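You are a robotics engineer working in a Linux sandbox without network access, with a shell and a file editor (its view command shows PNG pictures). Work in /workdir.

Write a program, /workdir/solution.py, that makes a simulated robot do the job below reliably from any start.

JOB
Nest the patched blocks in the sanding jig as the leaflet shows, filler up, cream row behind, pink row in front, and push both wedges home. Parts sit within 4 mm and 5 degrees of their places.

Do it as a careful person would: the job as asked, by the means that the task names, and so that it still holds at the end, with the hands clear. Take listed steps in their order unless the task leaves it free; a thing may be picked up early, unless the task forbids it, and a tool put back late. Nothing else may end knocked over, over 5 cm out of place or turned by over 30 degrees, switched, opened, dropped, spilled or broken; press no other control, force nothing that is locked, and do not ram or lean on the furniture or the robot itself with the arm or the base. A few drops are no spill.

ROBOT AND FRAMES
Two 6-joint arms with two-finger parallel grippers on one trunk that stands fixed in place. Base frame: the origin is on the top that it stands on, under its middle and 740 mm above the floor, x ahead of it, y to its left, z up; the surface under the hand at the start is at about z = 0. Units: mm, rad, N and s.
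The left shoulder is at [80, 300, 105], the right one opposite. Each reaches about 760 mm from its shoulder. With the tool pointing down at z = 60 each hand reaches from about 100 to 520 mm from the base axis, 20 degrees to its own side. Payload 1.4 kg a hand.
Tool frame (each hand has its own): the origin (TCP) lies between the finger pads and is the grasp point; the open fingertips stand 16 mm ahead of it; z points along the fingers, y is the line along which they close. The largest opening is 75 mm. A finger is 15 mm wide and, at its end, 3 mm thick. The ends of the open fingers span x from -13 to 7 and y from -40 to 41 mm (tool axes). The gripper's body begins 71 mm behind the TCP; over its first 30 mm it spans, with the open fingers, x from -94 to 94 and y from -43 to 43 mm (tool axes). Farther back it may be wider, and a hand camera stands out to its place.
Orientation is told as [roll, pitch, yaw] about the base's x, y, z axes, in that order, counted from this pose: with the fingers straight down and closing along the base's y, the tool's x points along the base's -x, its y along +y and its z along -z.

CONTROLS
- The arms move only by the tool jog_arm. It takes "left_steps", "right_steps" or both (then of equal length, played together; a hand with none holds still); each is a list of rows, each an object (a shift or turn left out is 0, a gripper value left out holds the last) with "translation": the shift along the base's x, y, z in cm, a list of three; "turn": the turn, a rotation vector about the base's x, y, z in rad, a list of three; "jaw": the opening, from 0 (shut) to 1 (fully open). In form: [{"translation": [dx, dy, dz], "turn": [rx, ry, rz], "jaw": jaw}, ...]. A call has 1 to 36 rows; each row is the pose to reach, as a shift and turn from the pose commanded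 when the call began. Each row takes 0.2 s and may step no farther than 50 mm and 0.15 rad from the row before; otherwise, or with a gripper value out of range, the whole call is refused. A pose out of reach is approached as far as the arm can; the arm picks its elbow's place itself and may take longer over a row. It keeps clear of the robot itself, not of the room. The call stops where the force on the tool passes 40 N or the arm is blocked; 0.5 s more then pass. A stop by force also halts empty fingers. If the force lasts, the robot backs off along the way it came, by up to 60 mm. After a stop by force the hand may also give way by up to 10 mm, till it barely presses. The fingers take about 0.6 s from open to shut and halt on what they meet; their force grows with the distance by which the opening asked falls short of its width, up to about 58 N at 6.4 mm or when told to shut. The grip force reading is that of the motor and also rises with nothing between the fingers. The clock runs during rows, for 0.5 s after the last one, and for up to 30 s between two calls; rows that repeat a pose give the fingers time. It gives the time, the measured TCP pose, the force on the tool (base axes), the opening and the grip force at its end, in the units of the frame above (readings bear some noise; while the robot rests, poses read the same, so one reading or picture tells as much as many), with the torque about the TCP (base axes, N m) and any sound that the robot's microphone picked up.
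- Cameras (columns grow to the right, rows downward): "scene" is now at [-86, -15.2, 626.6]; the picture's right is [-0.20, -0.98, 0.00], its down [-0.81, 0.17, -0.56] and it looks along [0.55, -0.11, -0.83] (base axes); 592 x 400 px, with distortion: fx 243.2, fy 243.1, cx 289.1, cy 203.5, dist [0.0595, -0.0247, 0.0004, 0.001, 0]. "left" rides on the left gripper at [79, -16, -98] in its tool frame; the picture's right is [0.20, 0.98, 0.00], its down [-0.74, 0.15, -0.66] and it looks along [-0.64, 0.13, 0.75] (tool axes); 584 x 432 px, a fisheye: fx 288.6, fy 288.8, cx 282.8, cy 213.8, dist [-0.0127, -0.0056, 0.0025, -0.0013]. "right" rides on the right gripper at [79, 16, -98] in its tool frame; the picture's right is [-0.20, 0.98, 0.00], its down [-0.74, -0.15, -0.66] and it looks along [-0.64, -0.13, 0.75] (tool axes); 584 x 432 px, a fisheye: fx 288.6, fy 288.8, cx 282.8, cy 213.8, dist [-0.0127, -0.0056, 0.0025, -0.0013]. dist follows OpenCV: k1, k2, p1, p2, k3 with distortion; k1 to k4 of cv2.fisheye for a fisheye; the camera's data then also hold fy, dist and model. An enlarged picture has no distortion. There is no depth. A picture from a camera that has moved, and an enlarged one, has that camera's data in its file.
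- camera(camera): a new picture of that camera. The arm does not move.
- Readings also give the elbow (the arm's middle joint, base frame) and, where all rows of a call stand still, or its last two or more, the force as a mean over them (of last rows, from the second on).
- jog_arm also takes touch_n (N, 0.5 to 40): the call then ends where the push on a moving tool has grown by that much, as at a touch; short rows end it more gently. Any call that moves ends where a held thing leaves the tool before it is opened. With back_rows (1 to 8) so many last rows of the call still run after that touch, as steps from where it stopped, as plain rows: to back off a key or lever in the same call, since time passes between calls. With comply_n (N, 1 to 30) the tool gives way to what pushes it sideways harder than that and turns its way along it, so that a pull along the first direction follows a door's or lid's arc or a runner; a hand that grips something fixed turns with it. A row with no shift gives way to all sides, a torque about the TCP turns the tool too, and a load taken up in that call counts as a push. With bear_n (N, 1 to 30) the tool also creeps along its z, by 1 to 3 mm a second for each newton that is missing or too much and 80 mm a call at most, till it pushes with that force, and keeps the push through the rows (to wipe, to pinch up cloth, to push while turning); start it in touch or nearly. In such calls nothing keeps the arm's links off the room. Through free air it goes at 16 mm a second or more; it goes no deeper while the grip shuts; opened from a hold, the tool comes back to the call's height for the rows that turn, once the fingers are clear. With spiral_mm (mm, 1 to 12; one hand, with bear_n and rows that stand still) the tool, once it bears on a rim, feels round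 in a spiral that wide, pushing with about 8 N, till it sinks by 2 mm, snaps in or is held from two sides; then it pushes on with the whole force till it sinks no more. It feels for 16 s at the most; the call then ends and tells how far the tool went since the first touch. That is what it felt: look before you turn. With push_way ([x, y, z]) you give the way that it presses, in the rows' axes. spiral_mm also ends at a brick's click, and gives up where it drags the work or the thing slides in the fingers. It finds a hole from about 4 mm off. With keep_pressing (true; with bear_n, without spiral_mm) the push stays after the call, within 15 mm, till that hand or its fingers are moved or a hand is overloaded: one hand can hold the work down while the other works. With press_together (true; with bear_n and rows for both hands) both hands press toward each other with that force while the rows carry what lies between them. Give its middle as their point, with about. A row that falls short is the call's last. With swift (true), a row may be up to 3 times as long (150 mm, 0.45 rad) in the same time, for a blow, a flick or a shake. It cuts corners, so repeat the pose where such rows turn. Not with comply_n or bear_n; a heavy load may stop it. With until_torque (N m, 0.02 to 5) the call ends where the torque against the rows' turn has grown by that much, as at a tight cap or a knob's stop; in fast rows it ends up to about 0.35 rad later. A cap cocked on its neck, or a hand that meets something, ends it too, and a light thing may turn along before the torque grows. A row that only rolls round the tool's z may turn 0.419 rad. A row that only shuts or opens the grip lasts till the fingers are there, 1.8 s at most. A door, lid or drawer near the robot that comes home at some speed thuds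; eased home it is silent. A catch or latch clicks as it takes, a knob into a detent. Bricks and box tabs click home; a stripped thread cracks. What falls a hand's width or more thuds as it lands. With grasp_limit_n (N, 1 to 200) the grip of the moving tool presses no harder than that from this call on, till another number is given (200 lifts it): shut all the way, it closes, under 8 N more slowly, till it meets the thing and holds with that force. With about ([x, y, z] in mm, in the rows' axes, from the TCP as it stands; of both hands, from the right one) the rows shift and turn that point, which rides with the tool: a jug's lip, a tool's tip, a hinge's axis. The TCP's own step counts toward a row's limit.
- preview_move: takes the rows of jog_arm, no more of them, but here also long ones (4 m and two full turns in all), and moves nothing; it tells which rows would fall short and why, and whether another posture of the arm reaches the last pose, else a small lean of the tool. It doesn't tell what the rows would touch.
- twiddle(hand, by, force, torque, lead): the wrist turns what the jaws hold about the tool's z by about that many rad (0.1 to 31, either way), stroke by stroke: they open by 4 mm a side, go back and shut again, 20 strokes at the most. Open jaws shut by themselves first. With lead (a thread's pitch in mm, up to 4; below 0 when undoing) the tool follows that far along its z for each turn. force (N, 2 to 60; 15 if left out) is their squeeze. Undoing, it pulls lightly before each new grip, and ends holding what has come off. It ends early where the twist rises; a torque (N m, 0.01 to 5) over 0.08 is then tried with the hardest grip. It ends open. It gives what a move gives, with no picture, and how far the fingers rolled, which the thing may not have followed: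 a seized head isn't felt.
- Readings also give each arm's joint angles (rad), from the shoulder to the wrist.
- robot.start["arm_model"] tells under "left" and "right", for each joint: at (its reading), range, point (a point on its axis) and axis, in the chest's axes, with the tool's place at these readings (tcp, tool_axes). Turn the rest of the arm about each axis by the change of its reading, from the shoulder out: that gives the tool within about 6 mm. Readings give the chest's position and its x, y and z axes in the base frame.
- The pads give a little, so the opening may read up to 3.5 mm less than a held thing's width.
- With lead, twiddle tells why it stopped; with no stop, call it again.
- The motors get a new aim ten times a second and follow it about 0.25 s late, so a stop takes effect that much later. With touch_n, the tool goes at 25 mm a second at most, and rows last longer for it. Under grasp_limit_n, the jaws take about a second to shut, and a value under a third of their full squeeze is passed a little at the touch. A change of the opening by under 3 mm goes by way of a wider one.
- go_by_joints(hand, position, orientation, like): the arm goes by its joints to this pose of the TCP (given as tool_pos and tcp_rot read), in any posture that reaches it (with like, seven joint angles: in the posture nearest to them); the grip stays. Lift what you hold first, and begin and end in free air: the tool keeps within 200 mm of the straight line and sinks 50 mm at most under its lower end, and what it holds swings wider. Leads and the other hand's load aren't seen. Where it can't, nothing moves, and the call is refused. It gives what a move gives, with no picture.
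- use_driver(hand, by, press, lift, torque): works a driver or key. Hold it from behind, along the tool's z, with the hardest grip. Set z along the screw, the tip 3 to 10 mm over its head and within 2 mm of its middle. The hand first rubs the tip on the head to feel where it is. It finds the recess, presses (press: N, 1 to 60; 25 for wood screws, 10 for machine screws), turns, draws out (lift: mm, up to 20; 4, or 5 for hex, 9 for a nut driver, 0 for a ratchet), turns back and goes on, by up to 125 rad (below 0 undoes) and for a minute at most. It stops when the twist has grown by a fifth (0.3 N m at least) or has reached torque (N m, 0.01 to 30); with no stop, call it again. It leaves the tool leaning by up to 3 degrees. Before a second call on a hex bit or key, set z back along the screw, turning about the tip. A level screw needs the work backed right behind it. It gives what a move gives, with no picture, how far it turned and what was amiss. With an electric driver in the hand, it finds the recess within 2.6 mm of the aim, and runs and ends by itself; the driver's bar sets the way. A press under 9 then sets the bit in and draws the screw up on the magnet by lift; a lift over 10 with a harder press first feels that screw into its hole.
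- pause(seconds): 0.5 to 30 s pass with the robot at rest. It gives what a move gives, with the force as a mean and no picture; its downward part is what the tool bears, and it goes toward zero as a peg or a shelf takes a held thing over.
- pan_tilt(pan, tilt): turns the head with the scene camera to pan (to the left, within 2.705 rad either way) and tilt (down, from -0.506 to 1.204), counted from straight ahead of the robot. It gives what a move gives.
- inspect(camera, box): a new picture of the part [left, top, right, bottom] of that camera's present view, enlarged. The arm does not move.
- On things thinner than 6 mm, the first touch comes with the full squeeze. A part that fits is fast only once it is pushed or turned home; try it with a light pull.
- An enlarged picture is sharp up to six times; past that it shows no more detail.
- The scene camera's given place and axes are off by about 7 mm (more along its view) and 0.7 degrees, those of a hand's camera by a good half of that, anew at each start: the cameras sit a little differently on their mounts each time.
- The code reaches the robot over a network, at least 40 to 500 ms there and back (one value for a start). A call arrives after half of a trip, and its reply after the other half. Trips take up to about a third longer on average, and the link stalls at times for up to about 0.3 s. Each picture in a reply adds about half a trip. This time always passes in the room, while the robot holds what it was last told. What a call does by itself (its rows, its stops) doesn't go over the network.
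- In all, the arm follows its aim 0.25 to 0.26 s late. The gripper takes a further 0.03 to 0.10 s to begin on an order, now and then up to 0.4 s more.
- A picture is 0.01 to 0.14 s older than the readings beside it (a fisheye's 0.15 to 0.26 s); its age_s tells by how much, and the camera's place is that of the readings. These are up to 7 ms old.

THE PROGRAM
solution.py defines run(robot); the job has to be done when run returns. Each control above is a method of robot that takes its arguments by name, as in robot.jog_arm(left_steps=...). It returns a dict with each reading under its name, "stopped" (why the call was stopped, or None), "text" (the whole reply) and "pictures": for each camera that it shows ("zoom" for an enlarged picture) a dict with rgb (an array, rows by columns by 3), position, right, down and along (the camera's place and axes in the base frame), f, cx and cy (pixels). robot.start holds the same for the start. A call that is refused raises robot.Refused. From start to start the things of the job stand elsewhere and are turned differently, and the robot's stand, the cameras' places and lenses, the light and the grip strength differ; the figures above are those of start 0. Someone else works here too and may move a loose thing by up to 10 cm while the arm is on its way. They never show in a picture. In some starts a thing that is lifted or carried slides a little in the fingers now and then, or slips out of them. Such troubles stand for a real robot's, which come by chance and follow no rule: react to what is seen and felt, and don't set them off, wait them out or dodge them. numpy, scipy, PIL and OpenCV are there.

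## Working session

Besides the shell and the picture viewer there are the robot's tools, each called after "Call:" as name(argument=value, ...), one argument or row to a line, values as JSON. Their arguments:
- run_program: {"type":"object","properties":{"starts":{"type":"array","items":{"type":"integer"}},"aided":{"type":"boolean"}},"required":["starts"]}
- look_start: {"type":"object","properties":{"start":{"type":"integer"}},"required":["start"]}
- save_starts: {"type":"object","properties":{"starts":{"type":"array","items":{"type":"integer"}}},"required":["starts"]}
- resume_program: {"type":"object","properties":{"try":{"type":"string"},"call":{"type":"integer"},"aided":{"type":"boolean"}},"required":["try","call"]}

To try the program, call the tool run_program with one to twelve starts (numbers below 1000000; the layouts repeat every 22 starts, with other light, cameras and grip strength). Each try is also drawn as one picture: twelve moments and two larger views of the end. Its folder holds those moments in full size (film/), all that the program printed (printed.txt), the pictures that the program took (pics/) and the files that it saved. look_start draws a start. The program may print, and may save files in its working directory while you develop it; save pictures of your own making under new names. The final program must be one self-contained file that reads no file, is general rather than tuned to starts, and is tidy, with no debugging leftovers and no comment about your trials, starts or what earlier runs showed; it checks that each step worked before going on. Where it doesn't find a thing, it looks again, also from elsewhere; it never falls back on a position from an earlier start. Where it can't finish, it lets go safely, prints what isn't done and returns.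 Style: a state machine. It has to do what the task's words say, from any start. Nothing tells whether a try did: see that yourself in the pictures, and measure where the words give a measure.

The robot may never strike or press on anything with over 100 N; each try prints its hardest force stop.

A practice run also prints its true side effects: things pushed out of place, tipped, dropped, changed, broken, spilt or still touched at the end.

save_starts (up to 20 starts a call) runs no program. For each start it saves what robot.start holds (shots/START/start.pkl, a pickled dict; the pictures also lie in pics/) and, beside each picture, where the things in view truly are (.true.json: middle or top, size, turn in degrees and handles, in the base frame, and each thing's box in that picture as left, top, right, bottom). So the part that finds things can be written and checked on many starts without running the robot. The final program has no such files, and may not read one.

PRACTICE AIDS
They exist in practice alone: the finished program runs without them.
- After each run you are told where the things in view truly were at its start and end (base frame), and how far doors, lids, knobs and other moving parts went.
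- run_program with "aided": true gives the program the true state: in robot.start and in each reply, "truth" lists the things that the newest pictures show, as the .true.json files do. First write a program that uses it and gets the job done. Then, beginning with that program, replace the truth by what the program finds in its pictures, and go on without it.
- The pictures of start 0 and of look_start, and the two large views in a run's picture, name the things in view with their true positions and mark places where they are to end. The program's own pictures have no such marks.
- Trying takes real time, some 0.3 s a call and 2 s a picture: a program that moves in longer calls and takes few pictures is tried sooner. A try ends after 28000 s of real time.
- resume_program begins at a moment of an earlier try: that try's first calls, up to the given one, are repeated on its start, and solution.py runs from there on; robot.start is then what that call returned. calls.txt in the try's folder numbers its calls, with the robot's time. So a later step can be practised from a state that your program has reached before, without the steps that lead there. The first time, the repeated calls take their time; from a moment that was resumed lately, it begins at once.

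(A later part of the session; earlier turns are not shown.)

```bash
cd /workdir && cat src/h_job.py; cat dv.py t_plan.py t_top.py; ls runs
```

```text
from g_plan import *


# ---------------------------------------------------------------- the job, as a state machine

SQUEEZE, TOUCH, PUSH = 40.0, 12.0, 22.0     # N
PATIENCE, MOST_STEPS = 8, 70                # troubles without progress; steps in all


class Job:
    """Each state does one step, checks it, and returns the next state."""

    def __init__(self, robot):
        self.rig = Rig(robot)
        self.scene = Scene(self.rig)
        self.planner = Planner(self.scene)
        self.move = self.place = None
        self.trained, self.pushed = False, []
        self.troubles = self.steps = self.most_filled = self.tries = self.searches = 0

    def run(self):
        state = self.calibrate
        while state:
            trace("STATE", state.__name__)  #dev
            try:
                state = state()
            except Trouble as trouble:
                print(f"{state.__name__}: {trouble}")
                trace("TROUBLE", trouble)  #dev
                self.troubles += 1
                state = self.recover if self.troubles <= PATIENCE + 2 else self.report

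    # ------------------------------------------------------------ moves that the states share

    def travel(self, arm, goal, opening=None):
        obstacles = self.scene.obstacles() + self.rig.other(arm).body()
        span = arm.opening if opening is None else opening
        legs = route(arm, arm.tool, goal, span, obstacles, arm.held, **({} if self.scene.jig else {"radii": (210,)}))
        if not legs and not arm.held:
            ways = [route(arm, a, b, span, obstacles)
                    for a, b in ((arm.tool, parked_tool(arm.side)), (parked_tool(arm.side), goal))]
            legs = all(ways) and sum(ways, [])
        if not legs:
            raise Trouble(f"the {arm.name} arm has no free way")
        arm.local_error = np.zeros(6)
        arm.go(legs, opening, pace=0.7 if arm.held else 1.0)

    def park(self, arm):
        if apart(arm.tool, parked_tool(arm.side))[0] > 60:
            self.travel(arm, parked_tool(arm.side), min(arm.opening, 50))

    def come_over(self, arm, part, hover, opening):
        """Brings the hand to where hover() says, and makes sure by sight that the part is under it."""
        self.park(self.rig.other(arm))
        self.travel(arm, hover(), opening)
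        for _ in range(3):
            if not self.scene.track([self.scene.look(arm)], part):
                raise Trouble(f"the {NAMES[part.kind]} is not where it was")
            distance, angle = apart(arm.tool, hover())
            if distance < 6 and angle < 4 * DEG:
                return
            arm.go([[hover()]], pace=0.5)
        raise Trouble(f"the hand doesn't get over the {NAMES[part.kind]}")

    def holds(self, arm):
        return abs(arm.opening - self.move.grip.width + 1) < 4.5

    def check_hold(self, arm):
        if not self.holds(arm):
            raise Trouble(f"the {NAMES[self.move.part.kind]} is not between the fingers")

    # ------------------------------------------------------------ getting to know the bench

    def calibrate(self):
        for arm in self.rig.arms:
            if not arm.find_mount():
                raise Trouble(f"the {arm.name} hand's camera doesn't show the fingers")
        return self.survey

    def survey(self):
        for arm in self.rig.arms:
            self.park(arm)
        if not self.scene.survey():
            raise Trouble("the jig is not in sight")
        self.searches = 0
        return self.search if self.trained else self.train

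    def train(self):
        """Each hand looks at the bench from a few sides, which shows how its arm's readings err."""
        self.trained = True
        for arm in self.rig.arms:
            self.park(self.rig.other(arm))
            bearing, radius = polar(arm.side, self.scene.jig.pose @ shift(-90))[:2]
            for swing, nearer, twist in ((0, 210, 0), (-0.3, 110, 1.0), (0.3, 110, -1.0)):
                tool = from_polar(arm.side, [bearing + swing, np.clip(radius - nearer, 240, 420), 115, twist, 0, 0])
                if self.planner.can_come(arm, tool, WIDEST):
                    self.travel(arm, tool, WIDEST)
                    self.scene.look(arm, sure=False)
        return self.search

    def search(self):
        """Looks with a hand's camera for parts that the head's camera didn't find."""
        if len(self.scene.parts) < len(PLACES) and self.searches < 10:
            for arm, tool, seen in self.planner.viewpoints()[:25]:
                if self.planner.can_come(arm, tool, WIDEST):
                    self.searches += 1
                    self.scene.unseen[seen] = 0
                    self.park(self.rig.other(arm))
                    self.travel(arm, tool, WIDEST)
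                    self.scene.look_for_parts(arm)
                    return self.search
        return self.choose

    # ------------------------------------------------------------ choosing the next step

    def choose(self):
        scene, planner = self.scene, self.planner
        places = [place for place in PLACES if not scene.occupant(place) or place.push and place not in self.pushed]
        if len(PLACES) - len(places) > self.most_filled:
            self.most_filled, self.troubles = len(PLACES) - len(places), 0
        self.steps += 1
        if not places or self.troubles >= PATIENCE or self.steps > MOST_STEPS:
            return self.review
        self.place, self.tries = places[0], 0
        for part in scene.parts:
            if scene.is_lined_up(part, self.place):
                return self.begin(planner.push(part, self.place), self.push, "can't be pushed")
        parts = [part for part in scene.spare() if part.kind == self.place.kind]
        for part in scene.spare():
            if not scene.is_loose(part) and not any(scene.is_lined_up(part, place) for place in PLACES):
                move = part in parts and planner.direct(part, self.place) or planner.staged(part)
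                return self.begin(move, self.approach, "is blocked by a part that lies astray")
        parts = planner.ranked(parts, [place for place in places if place.kind == self.place.kind]) if parts else []
        for plan in (planner.direct, planner.staged):
            for part in parts:
                if move := plan(part, self.place):
                    return self.begin(move, self.approach)
        strokes = (planner.drag(part) for part in sorted(parts, key=planner.distance))
        return self.begin(next(filter(None, strokes), None), self.drag, "has no part in sight and within reach")

    def begin(self, move, state, otherwise=None):
        if not move:
            raise Trouble(f"the {self.place.name} {otherwise}")
        self.move = m = move
        trace("PLAN", self.place.name, state.__name__, m.arm.name, xyw(self.scene.on_jig(m.part)), *([polar(m.arm.side, t) for t in m.tools()[1:]] if isinstance(m, Stroke) else [xyw(inverse(self.scene.jig.pose) @ m.goal), m.opening, polar(m.arm.side, m.part.pose @ m.grip.pose), polar(m.arm.side, m.goal @ m.grip.pose)]))  #dev
        return state

    # ------------------------------------------------------------ moving a part

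    def approach(self):
        move = self.move
        self.come_over(move.arm, move.part, lambda: move.way_in()[0], max(move.opening, 50))
        return self.grasp

    def grasp(self):
        move, arm = self.move, self.move.arm
        hover, near, tool = move.way_in()
        arm.go([[near]], move.opening, pace=0.5)
        arm.go([[raised(tool, -0.7)]], pace=0.3, touch_n=TOUCH)
        if arm.tool[2, 3] > tool[2, 3] + 3:
            raise Trouble(f"the fingers don't get down beside the {NAMES[move.part.kind]}")
        arm.set_jaw(0, grasp_limit_n=SQUEEZE)
        self.check_hold(arm)
        self.scene.parts.remove(move.part)
        arm.held = move.part.at(inverse(arm.tool) @ move.part.pose)
        arm.go([[near], [hover]], pace=0.4)
        self.check_hold(arm)
        arm.snap()
        return self.carry

    def carry(self):
        move, arm = self.move, self.move.arm
        self.travel(arm, move.way_down()[0])
        self.check_hold(arm)
        return self.seat if move.place else self.set_down

    def set_down(self):
        move, arm = self.move, self.move.arm
        self.scene.look(arm, sure=False)
        tool = move.way_down()[1]
        arm.go([[raised(tool, 10)]], pace=0.5)
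        arm.move([[raised(tool, -2)]], pace=0.3, touch_n=TOUCH)
        self.check_hold(arm)
        return self.release

    def seat(self):
        """Lowers the held part into the jig, past one edge at a time."""
        move, arm = self.move, self.move.arm
        self.tries += 1
        if self.tries > 5:
            raise Trouble(f"the {move.place.name} doesn't go in")
        self.scene.look(arm)
        if not self.planner.can_put(move):
            raise Trouble(f"the {NAMES[move.part.kind]} has slid too far in the fingers")
        poses = self.planner.entry(arm.held, move.goal, -arm.tool[:3, 0])
        tools = [pose @ inverse(arm.held.pose) for pose in poses + [raised(poses[-1], -1.5)]]
        distance, angle = apart(arm.tool, tools[0])
        arm.go([[tools[0]]], pace=0.4)
        if distance > 16 or angle > 4 * DEG:
            return self.seat
        arm.move([[tool] for tool in tools[1:]], pace=0.3, touch_n=TOUCH)
        self.check_hold(arm)
        return self.adjust

    def adjust(self):
        """Looks whether the held part is down, and slides it by what it is off."""
        move, arm = self.move, self.move.arm
        for slides in range(3):
            self.scene.look(arm)
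            miss = step_between(move.goal, arm.load.pose)
            trace("SEAT", self.tries, slides, step_between(inverse(self.scene.jig.pose) @ move.goal, self.scene.on_jig(arm.load)) * U)  #dev
            off = np.linalg.norm(miss[:2])
            if (arm.load.skin() - move.part.at(move.goal).skin())[:, 2].max() > 4.5 or off > 10:
                break
            if off < 1.8 + slides * (0.6 if slides < 2 else 0.8):
                return self.release
            if slides < 2:
                tool = shift(*overshot(-miss[:2])) @ nudged(arm.tool, np.r_[0, 0, -miss[2], -miss[3:]])
                arm.move([[raised(tool, 0.5)], [raised(tool, -1)]], pace=0.3, touch_n=TOUCH)
                self.check_hold(arm)
        arm.go([[raised(arm.tool, OVER_JIG - arm.load.pose[2, 3])]], pace=0.3)
        self.check_hold(arm)
        return self.seat

    def release(self):
        move, arm = self.move, self.move.arm
        move.part.pose = levelled(arm.load.pose, self.scene.floor_at(arm.load.pose))
        self.scene.parts.append(move.part)
        arm.held = None
        arm.set_jaw(move.release)
        arm.go([[raised(arm.tool, move.grip.bite + 8)], [above(arm, arm.tool, 38)]], pace=0.5)
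        if not self.scene.track([self.scene.look(arm)], move.part):
            raise Trouble(f"the {NAMES[move.part.kind]} doesn't lie where it was put")
        return self.choose

    def drag(self):
        move, arm = self.move, self.move.arm
        self.come_over(arm, move.part, lambda: move.tools()[0], 0)
        start, end = (raised(tool, -4) for tool in move.tools()[1:])
        arm.move([[start]], pace=0.3, touch_n=TOUCH)
        arm.go([line(start, end, 20)], pace=0.15)
        arm.go([[raised(end, 40)]], pace=0.4)
        self.scene.parts.remove(move.part)
        return self.survey

    def push(self):
        move, arm, place = self.move, self.move.arm, self.place
        self.park(self.rig.other(arm))
        hover, before, end = move.tools()
        self.come_over(arm, move.part, lambda: hover, 0)
        way = self.scene.jig.pose[:3, :2] @ place.push
        arm.go([[hover], [before]], pace=0.3, touch_n=TOUCH)
        arm.move([line(before, shift(*14 * way) @ end, 10)], pace=0.3, touch_n=PUSH)
        trace("PUSHED", (arm.tool[:3, 3] - end[:3, 3]) @ way, arm.force)  #dev
        short = max(0, (end[:3, 3] - arm.tool[:3, 3]) @ way)
        back = shift(*-5 * way) @ arm.tool
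        arm.go([[back], [above(arm, back, 45)]], pace=0.4)
        move.part.pose = shift(*-short * way) @ self.scene.jig.pose @ place.pose
        if not self.scene.track([self.scene.look(arm)], move.part) or not self.scene.occupant(place):
            raise Trouble(f"the {place.name} is not home")
        self.pushed.append(place)
        return self.choose

    # ------------------------------------------------------------ mending and ending

    def recover(self):
        """Sets down what is held, lifts the hands clear, and starts over from a fresh look."""
        for arm in self.rig.arms:
            if arm.held and not self.holds(arm):
                arm.held = None
            if not arm.held and arm.opening < WIDEST - 20 and self.move and arm is self.move.arm:
                arm.set_jaw(arm.opening + 6)
            if arm.tool[2, 3] < 85:
                arm.move([[raised(arm.tool, 15)], [above(arm, arm.tool, 40)]], pace=0.4)
            if arm.held:
                return self.begin(self.planner.unloading(self.move), self.carry, "can't be set down")
        return self.survey if all(arm.mount is not None for arm in self.rig.arms) else self.calibrate

    def review(self):
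        for arm in self.rig.arms:
            self.park(arm)
        self.scene.survey()
        if self.scene.open_places() and self.troubles < PATIENCE and self.steps < MOST_STEPS:
            self.troubles += 1
            return self.search
        return self.report

    def report(self):
        left = [place.name for place in PLACES if not any(self.scene.sits(part, place, 0) for part in self.scene.parts)]
        print("not done: " + ", ".join(left) if left else "done: all parts sit in their places")
        trace("FINAL", [tuple(np.round((self.scene.miss(self.scene.occupant(p), p.pose) * U)[[0, 1, 5]], 1).tolist()) if self.scene.occupant(p) else None for p in PLACES])  #dev


def run(robot):
    Job(robot).run()
"""dev helpers"""
import sys,os,json,glob,pickle,time
os.environ['OMP_NUM_THREADS']=os.environ['OPENBLAS_NUM_THREADS']='1'
sys.path.insert(0,'/workdir/src')
from PIL import Image
import builtins,devhead
for _n in('trace','U','xyw'):setattr(builtins,_n,getattr(devhead,_n))
devhead._ECHO.append(print)
import importlib
globals().update({k:v for k,v in vars(importlib.import_module(sorted(os.path.basename(f)[:-3] for f in glob.glob('/workdir/src/[a-y]_*.py'))[-1])).items() if k[0]!='_'})
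np.set_printoptions(precision=2,suppress=True,linewidth=200)
U=np.array([1,1,1,57.3,57.3,57.3])
def pic(f):
    d=json.load(open(f[:-4]+'.json'));d['rgb']=np.array(Image.open(f).convert('RGB'));return d
def draw(v,T,others=(),k=1,gamma=0.8):
    im=(255*(v.rgb/255.)**gamma).astype('u1');im[v.masked>0]=im[v.masked>0]//4*3+np.array([0,0,50],'u1')
    im=cv2.resize(im,None,fx=k,fy=k,interpolation=cv2.INTER_CUBIC)
    if T:
        for u in v.project(v.edges(T,others)[0]):
            x,y=np.rint((u+.5)*k-.5).astype(int);im[y,x]=(0,255,0)
    return im
def mont(ims,cols,out='v/a.png',scale=1):
    h=max(i.shape[0] for i in ims);w=max(i.shape[1] for i in ims);R=np.zeros((h*((len(ims)-1)//cols+1),w*cols,3),'u1')
    for k,i in enumerate(ims):R[k//cols*h:k//cols*h+i.shape[0],k%cols*w:k%cols*w+i.shape[1]]=i
    if scale!=1:R=cv2.resize(R,None,fx=scale,fy=scale,interpolation=cv2.INTER_AREA)
    Image.fromarray(R).save(out)
def read_tool(r,h):
    T=shift(*r[h+'_tool_pos']);T[:3,:3]=Rotation.from_euler('xyz',r[h+'_tcp_rot']).as_matrix();return T@DOWN
def robot_things(r):
    T=[]
    for h,s in SIDES.items():
        t=read_tool(r,h);T+=hand_of(t,r[h+'_opening'])+links_of(s,joints_for(s,t))
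    return T
def xyw(p): return np.array([p[0,3],p[1,3],yaw_of(p)/DEG])
class End(BaseException): pass
def load_log(run):
    L=pickle.load(open(run+'/log.pkl','rb'));fs=sorted(glob.glob(run+'/pics/*.png'),key=lambda f:int(os.path.basename(f).split('_')[0]))
    k=3
    for i,l in enumerate(L):
        for c,p in l[2]['pictures'].items():
            if i==0: p['file']=f'{run}/pics/000_{c}.png'
            else: p['file']=fs[k] if k<len(fs) else None;k+=1
    return L
def with_rgb(r):
    r=dict(r);r['pictures']={c:dict(p,rgb=np.array(Image.open(p['file']).convert('RGB'))) for c,p in r['pictures'].items() if p['file'] and os.path.exists(p['file'])};return r
class Replay:
    class Refused(Exception): pass
    def __init__(s,run,stop=10**9):
        s.L=load_log(run);s.k=0;s.start=with_rgb(s.L[0][2]);s.stop=stop;devhead._LOG[:]=[0]
    def __getattr__(s,name):
        def call(**k):
            if s.k+1>=len(s.L) or s.k+1>s.stop: raise End()
            if s.L[s.k+1][0]!=name: print('DIVERGED at',s.k+1,name,s.L[s.k+1][0]);raise End()
            s.k+=1;devhead._LOG.append(0);r=s.L[s.k][2]
            if 'refused' in r: raise s.Refused(r['refused'])
            return with_rgb(r)
        return call
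def truth_of(L):
    d={}
    for l in L:
        for t in l[2].get('truth') or []: d[tuple(t['centre'])]=t
    return [t for t in d.values() if t['name']!='leaflet']
def kind_of(t): return [k for k in SHAPES if k in t['name']][0]
def why(arm,tools,opening,obstacles,held=None):
    tools=np.asarray(tools);out=['room %.2f'%arm.room(tools).min()]
    if arm.room(tools).min()<=-1: return out
    hand=hand_of(np.eye(4),opening)+([held] if held else [])
    for h in hand:
        for o in obstacles:
            c=clearance(swept(tools,h.skin()),[o],14)
            if c<14: out.append(f'{h.kind}-{o.kind} {c:.1f}')
    for k in (1,2,3):
        P=np.vstack([links_of(arm.side,q)[k].skin() for q in arm.joints(tools)])
        for o in obstacles:
            c=clearance(P,[o],18)
            if c<18: out.append(f'link{k}-{o.kind} {c:.1f}')
    W=np.vstack([h.skin() for h in hand])
    out.append('self %.1f'%min(clearance(apply(t,W),links_of(arm.side,q)[:2],20) for t,q in zip(tools,arm.joints(tools))))
    return out
class R0:
    start=pickle.load(open('/workdir/shots/0/start.pkl','rb'))
    class Refused(Exception):pass
def layout(n):
    L=pickle.load(open(f'/workdir/lay/{n}.pkl','rb'));job=Job(R0);sc=job.scene
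    sc.jig=Thing('jig',JIG,L['jig']);sc.leaflet=Thing('leaflet',LEAFLET,L['leaflet']);sc.parts=[Thing(k,SHAPES[k],p) for k,p in L['parts']];return job
"""dry planning on stored layouts"""
from dv import *
for n in sys.argv[1:]:
    job=layout(n);sc=job.scene;devhead._ECHO.clear()
    out=[];t0=time.time();cur={a:parked_tool(a.side) for a in job.rig.arms}
    for it in range(40):
        try: s=job.choose()
        except Trouble as e:
            p=[p for p in sc.spare() if p.kind==job.place.kind];out.append('!!%s%s'%(job.place.kind,[xyw(sc.on_jig(q)).round().tolist() for q in p]))
            if not p: break
            p[0].pose=sc.jig.pose@job.place.pose;continue
        if s==job.review:break
        m=job.move;a=m.arm
        if s==job.push:
            out.append('push'+a.name[0]);m.part.pose=sc.jig.pose@job.place.pose;job.pushed.append(job.place);continue
        if s==job.drag:
            T=m.tools();d=T[2][:3,3]-T[1][:3,3];out.append('DRAG%s(%d,%d,lean%d)'%(m.part.kind[0],job.planner.distance(m.part),np.linalg.norm(d),np.degrees(np.arccos(-T[1][2,2]))));m.part.pose=shift(*d)@m.part.pose;continue
        ok=route(a,cur[a],m.way_in()[0],max(50,m.opening),job.planner.obstacles(a))
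        cur={b:parked_tool(b.side) for b in job.rig.arms};cur[a]=above(a,m.goal@m.grip.pose,38)
        out.append(('' if m.place else 'S')+m.part.kind[0]+a.name[0].upper()+str(int(round(np.degrees(polar(a.side,m.goal@m.grip.pose)[5]))))+('' if ok else '!!route')+('' if m.opening>m.grip.width+12 else '~%d'%(m.opening-m.grip.width)))
        m.part.pose=m.goal if not m.place or m.place.push else sc.jig.pose@m.place.pose
    print(n,round(time.time()-t0),' '.join(out),flush=True)
from dv import *
def top(sc,k=0.42):
    im=np.full((int(1900*k),int(1200*k),3),235,'u1');im=np.full((int(1100*k),int(1900*k),3),235,'u1')
    P=lambda p:np.rint(np.stack([(950-p[...,1])*k,(900-p[...,0])*k],-1)).astype(np.int32)
    for s in(1,-1):
        for r in(505,600,700,776): cv2.circle(im,tuple(P(arm_base(s)).tolist()),int(r*k),(190,190,190),1)
        cv2.circle(im,tuple(P(arm_base(s)).tolist()),int(45*k),(0,0,0),2)
    for t in sc.things()+STAND:
        c={'cream':(200,180,0),'pink':(240,90,150),'bar':(120,70,20),'wedge':(220,0,0)}.get(t.kind,(90,90,90))
        for s in t.shape.solids: cv2.polylines(im,[cv2.convexHull(P(apply(t.pose,s.reshape(-1,3))))],True,c,1)
    return im
if __name__=='__main__':
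    ims=[]
    for n in sys.argv[1:]:
        sc=layout(n).scene;im=top(sc);cv2.putText(im,n,(10,25),0,0.8,(0,0,0),2);ims.append(im)
        print(n,[(p.kind[0],round(min(np.linalg.norm(p.pose[:2,3]-arm_base(s)[:2]) for s in(1,-1)))) for p in sc.parts])
    mont(ims,2)
002_start0
003_start15
004_start0
005_start0
006_start0
007_start0
007_start1
007_start6
008_start0
008_start10
008_start11
008_start2
008_start3
008_start4
008_start5
008_start7
008_start8
008_start9
009_start15
009_start16
009_start19
010_start19
010_start7
011_start0
011_start2
012_start0
012_start2
013_start0
013_start10
013_start15
013_start2
013_start4
013_start5
013_start7
014_start15
```

View /workdir/start0/pics/000_scene.png

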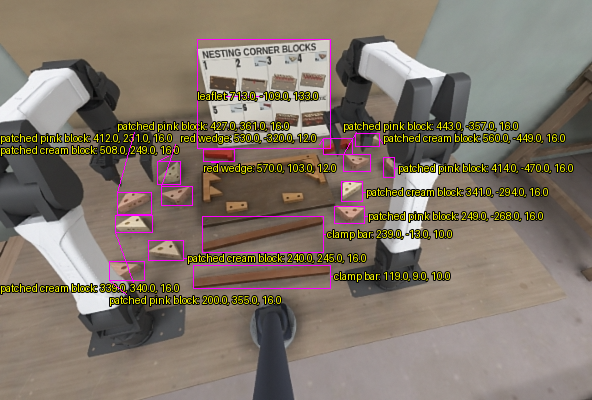

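```bash
cd /workdir && python3 t_top.py 15 16 19 10 7 5
```

```text
15 [('c', 431), ('c', 224), ('c', 301), ('c', 596), ('c', 206), ('p', 298), ('p', 579), ('p', 221), ('p', 583), ('p', 324), ('p', 725), ('b', 178), ('b', 246), ('w', 704), ('w', 332), ('c', 674)]
16 [('c', 487), ('c', 220), ('c', 706), ('c', 315), ('c', 630), ('c', 270), ('p', 307), ('p', 618), ('p', 197), ('p', 545), ('p', 320), ('p', 775), ('b', 276), ('b', 205), ('w', 681), ('w', 364)]
19 [('c', 276), ('c', 410), ('c', 187), ('c', 525), ('c', 302), ('c', 718), ('p', 469), ('p', 213), ('p', 284), ('p', 627), ('p', 203), ('b', 226), ('b', 295), ('w', 369), ('w', 674), ('p', 606)]
10 [('c', 196), ('c', 195), ('c', 291), ('c', 243), ('c', 362), ('c', 397), ('p', 137), ('p', 137), ('p', 257), ('p', 297), ('p', 323), ('p', 431), ('b', 296), ('b', 231), ('w', 469), ('w', 461)]
7 [('c', 272), ('c', 387), ('c', 293), ('c', 321), ('c', 429), ('c', 534), ('p', 287), ('p', 215), ('p', 412), ('p', 367), ('p', 443), ('p', 401), ('b', 229), ('b', 141), ('w', 485), ('w', 559)]
5 [('c', 274), ('c', 147), ('c', 271), ('c', 292), ('c', 394), ('c', 510), ('p', 234), ('p', 184), ('p', 337), ('p', 320), ('p', 418), ('p', 424), ('b', 230), ('b', 233), ('w', 526), ('w', 565)]
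```

View /workdir/v/a.png

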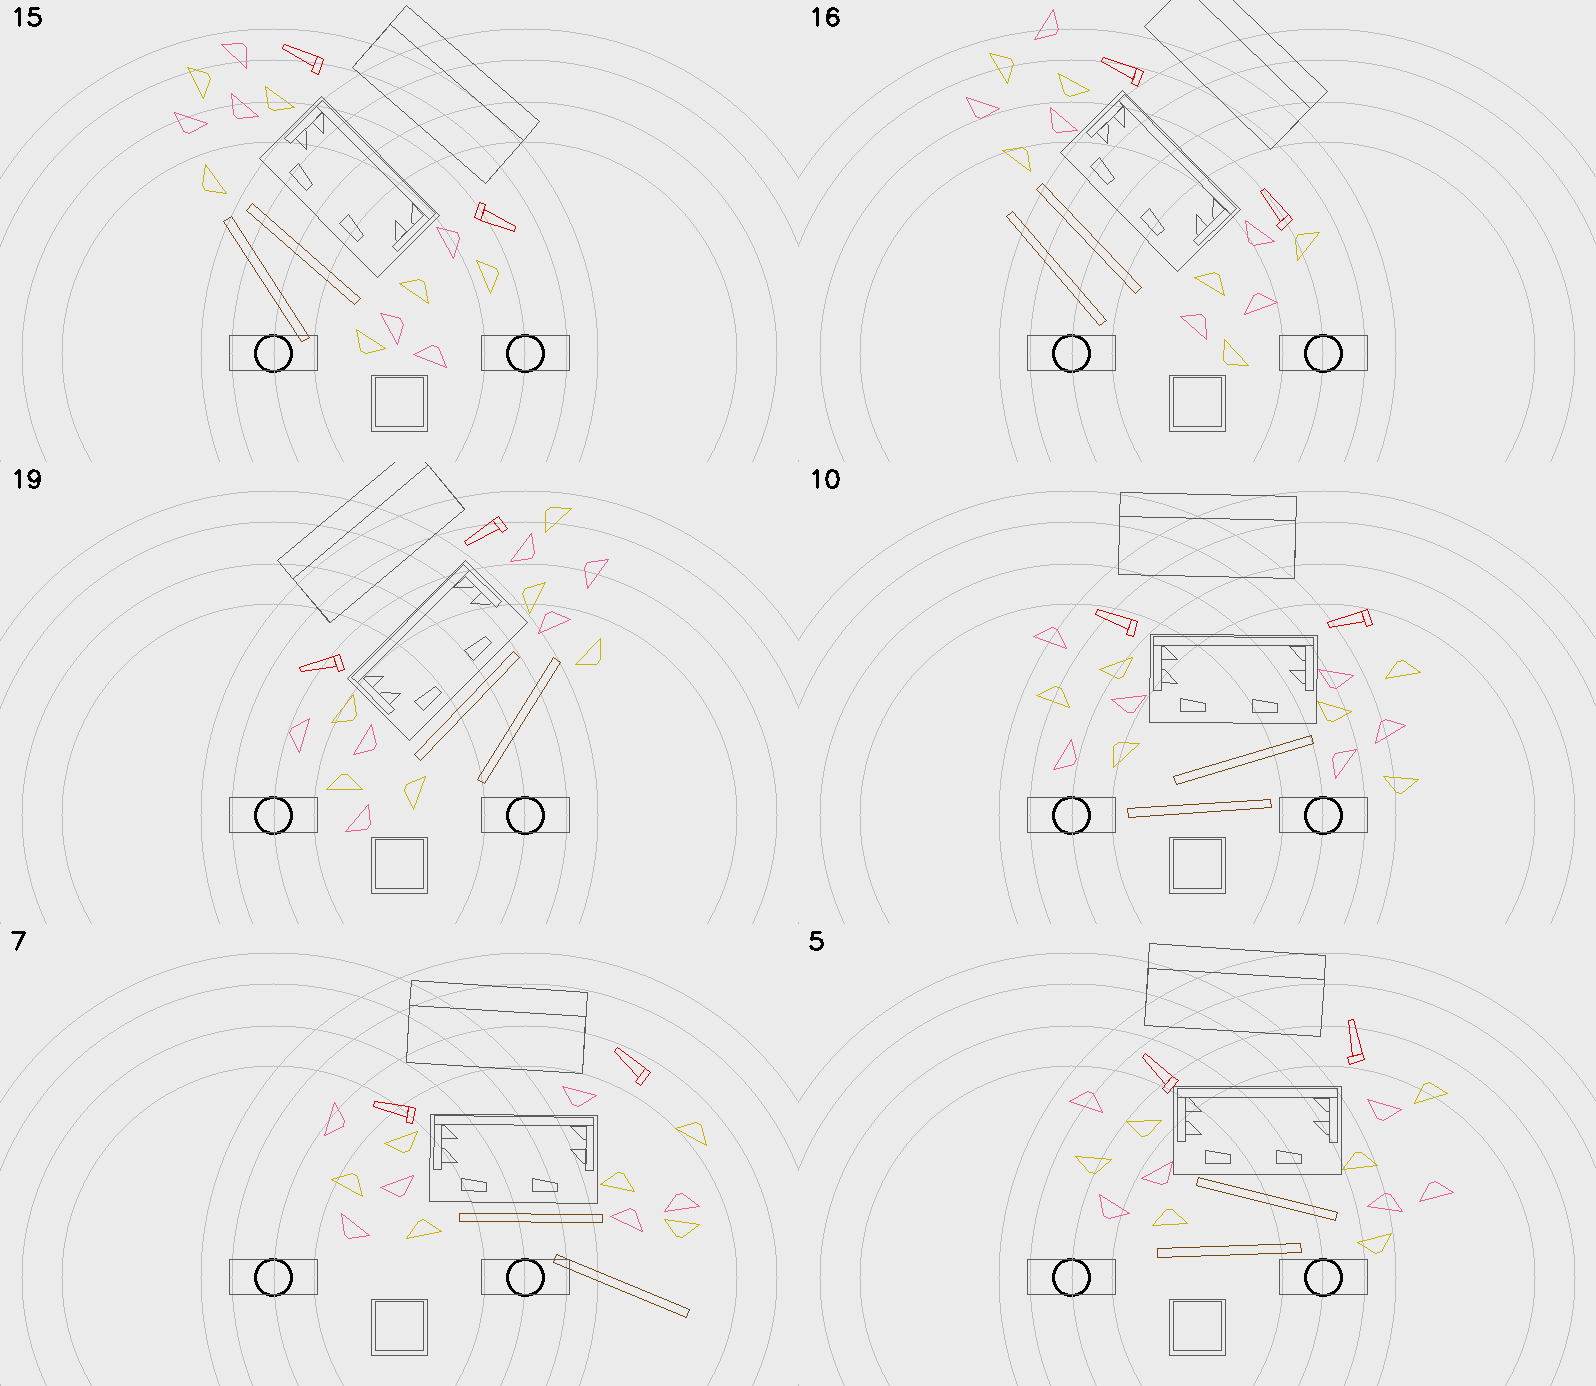

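```bash
cd /workdir && grep -n "STATE seat" runs/013_start0/trace.txt | head -4; sed -n '/PLAN cream block 2/,/PLAN cream block 6/p' runs/013_start0/trace.txt | cut -c1-210 | head -60; grep -h SEAT runs/013_start{0,2,4}/trace.txt | cut -c1-90 | head -90
```

```text
58:[41] STATE seat
91:[60] STATE seat
124:[75] STATE seat
169:[94] STATE seat
[67] PLAN cream block 2 from the left approach left [-240.2   285.12 -109.22] [-18.    75.35 -90.  ] 51.80 [ -0.25 186.77  39.55  -1.67   0.    -0.35] [ -0.57 475.33  57.55  -1.01  -0.    -0.35]
[67] STATE approach
[68] send left 32 51.80 {} None [-0.7   1.15  0.49  0.27  0.28  0.37] [ 1.7 -1.   0.9] 52.30
[69] locate left 0.98 615.90 [0.12 1.27 0.1  0.   0.   0.09] exp [1.11 1.32 0.85] left [0.21 0.19 0.21 0.05 0.05 0.04]
[69] track cream [-240.37  285.12 -109.29] [-0.17  0.01 -0.07] 1.00 79.30
[69] STATE grasp
[70] send left 5 51.80 {} None [0.17 0.7  0.52 0.19 0.02 0.29] [0.7 1.2 0.4] 52.30
[71] send left 5 None {'touch_n': 12.0} None [-0.28  1.12  0.25 -0.01  0.15  0.16] [-2.3 -0.3  1.4] 52.30
[72] send left 3 0 {'grasp_limit_n': 40.0} None [-0.38  0.52  0.25  0.08  0.23  0.  ] [-1.    0.16  0.58] 34.80
[73] send left 8 None {} None [ 0.78  0.35 -0.82  0.15  0.09  0.04] [ 0.1  0.1 -1.9] 34.80
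[74] held 0.98 1 [-0.39 -0.29  0.01 -0.15  0.36 -0.  ]
[74] STATE carry
[75] send left 18 None {} None [-1.11 -0.19 -1.21 -0.09  0.25 -0.1 ] [ 5.1 -2.9  1.4] 34.80
[75] STATE seat
[76] held 1.00 1 [ 0.27 -0.18 -0.23 -0.04  0.03 -0.18]
[76] locate left 0.95 653.56 [ 0.62  1.44 -0.88  0.07  0.14  0.19] exp [1.2  1.24 0.76] left [0.21 0.2  0.15 0.04 0.05 0.03]
[76] track bar [-47.71   0.93  90.1 ] [ 0.17 -0.   -0.14] 1.00 51.41
[76] track cream [-18.29 124.32  90.13] [0.09 0.04 0.23] 1.00 83.87
[76] entry [ 2. -7. -0.] [-1.5 -0.  -0. ] 3.50
[77] send left 3 None {} None [ 0.19  0.32  1.33 -0.33 -0.21  0.02] [-4.1  2.5 -1.4] 34.80
[78] send left 13 None {'touch_n': 12.0} None [ 0.1   0.18  1.16 -0.17 -0.05  0.23] [ 0.4 -0.6  0.4] 34.80
[78] STATE adjust
[79] held 0.82 1 [ 0.04 -0.06 -0.06  0.08 -0.13  0.02]
[79] locate left 0.96 590.86 [-1.51 -1.65  0.38 -0.06 -0.   -0.11] exp [1.05 1.08 0.69] left [0.18 0.15 0.12 0.04 0.05 0.03]
[79] track bar [-48.06   0.93  89.95] [-0.35  0.   -0.16] 1.00 43.00
[79] track cream [-18.26 124.83  89.99] [ 0.04  0.51 -0.14] 1.00 71.80
[79] SEAT 1 0 [-0.02 -2.23  0.52 -0.4  -0.11 -0.08]
[80] send left 3 None {'touch_n': 12.0} None [ 0.26 -3.05  1.6  -0.81 -0.1  -0.08] [-3.1  1.1 -0.1] 34.80
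[81] held 0.86 1 [ 0.16 -0.1  -0.15  0.1   0.15 -0.07]
[81] locate left 0.95 586.59 [-1.12 -1.32  0.29 -0.06  0.   -0.07] exp [1.01 1.02 0.67] left [0.18 0.15 0.12 0.04 0.05 0.03]
[81] track bar [-48.08   0.93  89.94] [-0.02  0.   -0.01] 1.00 43.00
[81] track cream [-17.98 125.1   89.96] [ 0.28  0.26 -0.03] 0.97 71.80
[81] SEAT 1 1 [ 0.02 -1.9   0.73 -0.66  0.05 -0.02]
[81] STATE release
[82] send left 3 48.80 {} None [-0.74 -2.75  0.8  -0.92  0.01 -0.01] [ 2.06 -2.16  1.91] 48.80
[83] send left 5 None {} None [ 0.11 -0.26  1.23 -0.06 -0.26 -0.06] [-3.2  2.3 -2.2] 48.80
[84] locate left 0.95 768.61 [ 0.12  0.17  0.22 -0.02 -0.    0.03] exp [1.   1.   0.65] left [0.21 0.19 0.14 0.04 0.05 0.03]
[84] track bar [-47.73   0.97  90.05] [0.35 0.04 0.11] 1.00 43.00
[84] track cream [-17.77 125.29  90.02] [0.21 0.19 0.06] 1.00 96.82
[84] track cream [-18.17  73.2  -90.78] [-0.19 -0.26 -0.76] 0.98 67.30
[84] track cream [-18.18  73.2  -90.79] [-0.01 -0.   -0.01] 0.98 67.30
[84] STATE choose
[84] PLAN cream block 6 from the left approach right [-138.55 -253.65  -64.98] [ -18.   -124.65  -90.  ] 51.80 [  0.03 275.24  38.88  -1.18   0.     0.09] [  0.33 420.07  56.88  -1.91  -0.     0.09]
[45] SEAT 1 0 [-0.61  0.56 -1.13 -0.32  0.06 -0.12]
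[64] SEAT 1 0 [-0.52 -0.33  0.2   0.23  0.09  0.11]
[79] SEAT 1 0 [-0.02 -2.23  0.52 -0.4  -0.11 -0.08]
[81] SEAT 1 1 [ 0.02 -1.9   0.73 -0.66  0.05 -0.02]
[98] SEAT 1 0 [-0.05  0.16  0.26 -0.38  0.11 -0.07]
[113] SEAT 1 0 [-0.85  1.22  0.76  0.14 -0.07  0.33]
[128] SEAT 1 0 [-0.09  3.57  3.61  1.15 -0.06  0.27]
[130] SEAT 1 1 [-0.17  3.46  3.62  1.8   0.08  0.42]
[135] SEAT 2 0 [-0.09  2.15  3.39  0.7   0.05  0.13]
[137] SEAT 2 1 [-0.1   3.18  3.35  1.26  0.07  0.28]
[139] SEAT 2 2 [-0.12  3.4   3.29  1.75  0.11  0.39]
[144] SEAT 3 0 [-0.54  2.21  3.47  0.53 -0.04  0.19]
[146] SEAT 3 1 [ 0.    2.18  3.45  1.18 -0.11  0.3 ]
[162] SEAT 1 0 [ 0.84  0.43 13.77  0.43 -0.7   0.21]
[167] SEAT 2 0 [-1.83 -0.66  0.43 -0.83  0.59 -0.21]
[169] SEAT 2 1 [-1.65 -0.93  0.38 -0.58  1.01 -0.38]
[186] SEAT 1 0 [-1.91 -0.69 -0.21 -0.1   0.48  0.48]
[188] SEAT 1 1 [-1.43 -0.7   0.26 -0.2   0.58  0.23]
[204] SEAT 1 0 [-2.   -1.19  0.6   0.18  0.54  0.16]
[206] SEAT 1 1 [-1.92 -1.02  0.5   0.21  0.85  0.2 ]
[223] SEAT 1 0 [-5.51 -4.63  0.67 -0.64  0.81  0.09]
[225] SEAT 1 1 [-3.75 -3.21  0.84 -0.82  0.96  0.28]
[227] SEAT 1 2 [-3.65 -3.08  0.81 -0.74  0.99  0.26]
[232] SEAT 2 0 [-4.64 -3.82  0.27 -0.22  0.72  0.13]
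[234] SEAT 2 1 [-3.75 -3.19  0.76 -0.66  1.06  0.3 ]
[236] SEAT 2 2 [-3.62 -3.04  0.68 -0.61  1.01  0.29]
[257] SEAT 1 0 [-4.4  -4.15 -0.06 -0.25  0.76  0.07]
[259] SEAT 1 1 [-1.8  -1.56  0.1  -0.23  0.67  0.31]
[291] SEAT 1 0 [-3.24 -2.07  0.1  -0.82  0.61 -0.03]
[293] SEAT 1 1 [-3.55 -1.75  0.52 -0.57  1.33 -0.11]
[295] SEAT 1 2 [-3.51 -1.53  0.7  -0.5   1.33 -0.01]
[316] SEAT 1 0 [-5.03 -2.    0.79 -0.76  1.05  0.11]
[318] SEAT 1 1 [-4.98 -2.07  0.16 -0.61  1.54  0.07]
[320] SEAT 1 2 [-4.76 -1.95  0.36 -0.52  1.7   0.07]
[325] SEAT 2 0 [-4.33 -1.67  0.2  -0.22  0.83  0.04]
[327] SEAT 2 1 [-3.39 -1.21  0.41 -0.02  1.22  0.16]
[329] SEAT 2 2 [-3.3  -1.12  0.52 -0.13  1.34  0.19]
[334] SEAT 3 0 [-4.24 -1.13  0.42 -0.31  0.9   0.05]
[336] SEAT 3 1 [-3.24 -1.1   0.55 -0.17  1.19  0.15]
[338] SEAT 3 2 [-3.02 -1.04  0.61 -0.15  1.25  0.16]
[353] SEAT 1 0 [-3.75 -0.07  0.42 -0.01  0.8   0.05]
[355] SEAT 1 1 [-2.16  0.33  0.72 -0.18  0.85  0.26]
[373] SEAT 1 0 [ 1.16 -1.95  2.94 -0.74 -0.49  0.13]
[375] SEAT 1 1 [ 0.82 -1.58  2.13 -0.61 -0.51  0.15]
[409] SEAT 1 0 [-5.43 -0.07  0.6  -0.21  1.23  0.03]
[411] SEAT 1 1 [-5.57  0.22  0.85  0.01  1.65  0.06]
[413] SEAT 1 2 [-5.63  0.41  1.    0.17  1.82  0.04]
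[418] SEAT 2 0 [-6.19 -0.37  0.51  0.05  1.43  0.03]
[420] SEAT 2 1 [-5.61  0.19  0.83  0.21  1.99  0.14]
[422] SEAT 2 2 [-5.56  0.2   0.81  0.15  1.92  0.16]
[427] SEAT 3 0 [-5.47 -0.2   0.6   0.1   1.42  0.27]
[429] SEAT 3 1 [-5.33 -0.15  0.75 -0.12  1.79  0.34]
[431] SEAT 3 2 [-5.34 -0.2   0.82 -0.21  1.88  0.37]
[436] SEAT 4 0 [-5.32 -0.39  0.71 -0.21  1.32  0.24]
[438] SEAT 4 1 [-5.37 -0.2   0.85 -0.1   1.88  0.27]
[440] SEAT 4 2 [-5.41 -0.16  0.91 -0.07  2.1   0.32]
[445] SEAT 5 0 [-5.8  -0.9   0.57 -0.2   1.46  0.31]
[447] SEAT 5 1 [-5.13 -0.37  0.68 -0.18  1.72  0.31]
[449] SEAT 5 2 [-5.13 -0.33  0.75 -0.1   1.78  0.32]
[62] SEAT 1 0 [-0.39 -0.18 -0.74  0.11 -0.23 -0.2 ]
[77] SEAT 1 0 [-0.79 -1.6   0.21  0.23 -0.31  0.03]
[92] SEAT 1 0 [ 0.15 -2.7   3.69 -0.3  -0.38 -0.03]
[94] SEAT 1 1 [ 0.08 -3.07  2.98 -1.31 -0.61  0.23]
[96] SEAT 1 2 [ 0.02 -2.85  2.76 -1.42 -0.5   0.16]
[115] SEAT 1 0 [-0.7   0.86  0.5  -0.11  0.04 -0.1 ]
[149] SEAT 1 0 [-0.37 -0.29 -0.19 -0.14  0.14 -0.11]
[182] SEAT 1 0 [-0.43 -2.2   8.48 -0.68 -0.05 -0.27]
[187] SEAT 2 0 [-0.99 -1.82  8.05 -0.46 -0.1   0.21]
[192] SEAT 3 0 [-0.23 -0.69  0.04  0.11  0.03 -0.04]
[208] SEAT 1 0 [-1.48 -1.29  0.47 -0.22  0.59  0.01]
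[210] SEAT 1 1 [-1.52 -1.03  0.02 -0.03  0.67  0.09]
[226] SEAT 1 0 [-1.52  1.3   0.4   0.33  0.04  0.09]
[228] SEAT 1 1 [-1.38  1.3   0.37  0.38  0.18  0.11]
[246] SEAT 1 0 [-4.77  3.73  0.35 -0.11  0.91  0.15]
[248] SEAT 1 1 [-1.54  1.67  0.69  0.59  0.52  0.1 ]
[282] SEAT 1 0 [-1.79 -2.46  0.26  0.19  0.18 -0.29]
[284] SEAT 1 1 [-1.67 -1.6  -0.06 -0.35  0.48 -0.31]
[299] SEAT 1 0 [-1.21 -2.29  0.25 -0.11  0.35 -0.05]
[301] SEAT 1 1 [-0.98 -1.72 -0.05 -0.69  0.32  0.07]
[317] SEAT 1 0 [-2.99 -6.44  0.29 -1.1   0.45  0.31]
[319] SEAT 1 1 [-0.3  -1.79  0.62 -1.2   0.26  0.2 ]
[334] SEAT 1 0 [-0.58  0.79  0.21  0.01  0.06  0.16]
[349] SEAT 1 0 [-0.21 -2.08  0.03 -0.54  0.12 -0.1 ]
[351] SEAT 1 1 [-0.43 -1.57 -0.79 -0.54  0.03 -0.01]
[367] SEAT 1 0 [-3.33  1.34  3.98  0.08  0.36 -0.21]
[369] SEAT 1 1 [-3.22  1.22  3.27  0.07  0.48 -0.06]
[371] SEAT 1 2 [-3.09  1.25  2.96  0.27  0.54 -0.06]
[389] SEAT 2 0 [ 0.47  0.33 -0.59 -0.53 -0.07  0.16]
[410] SEAT 1 0 [-1.29 -1.63  2.56 -0.65  0.14 -0.  ]
[412] SEAT 1 1 [-1.35 -1.63  2.1  -0.77  0.31  0.04]
```

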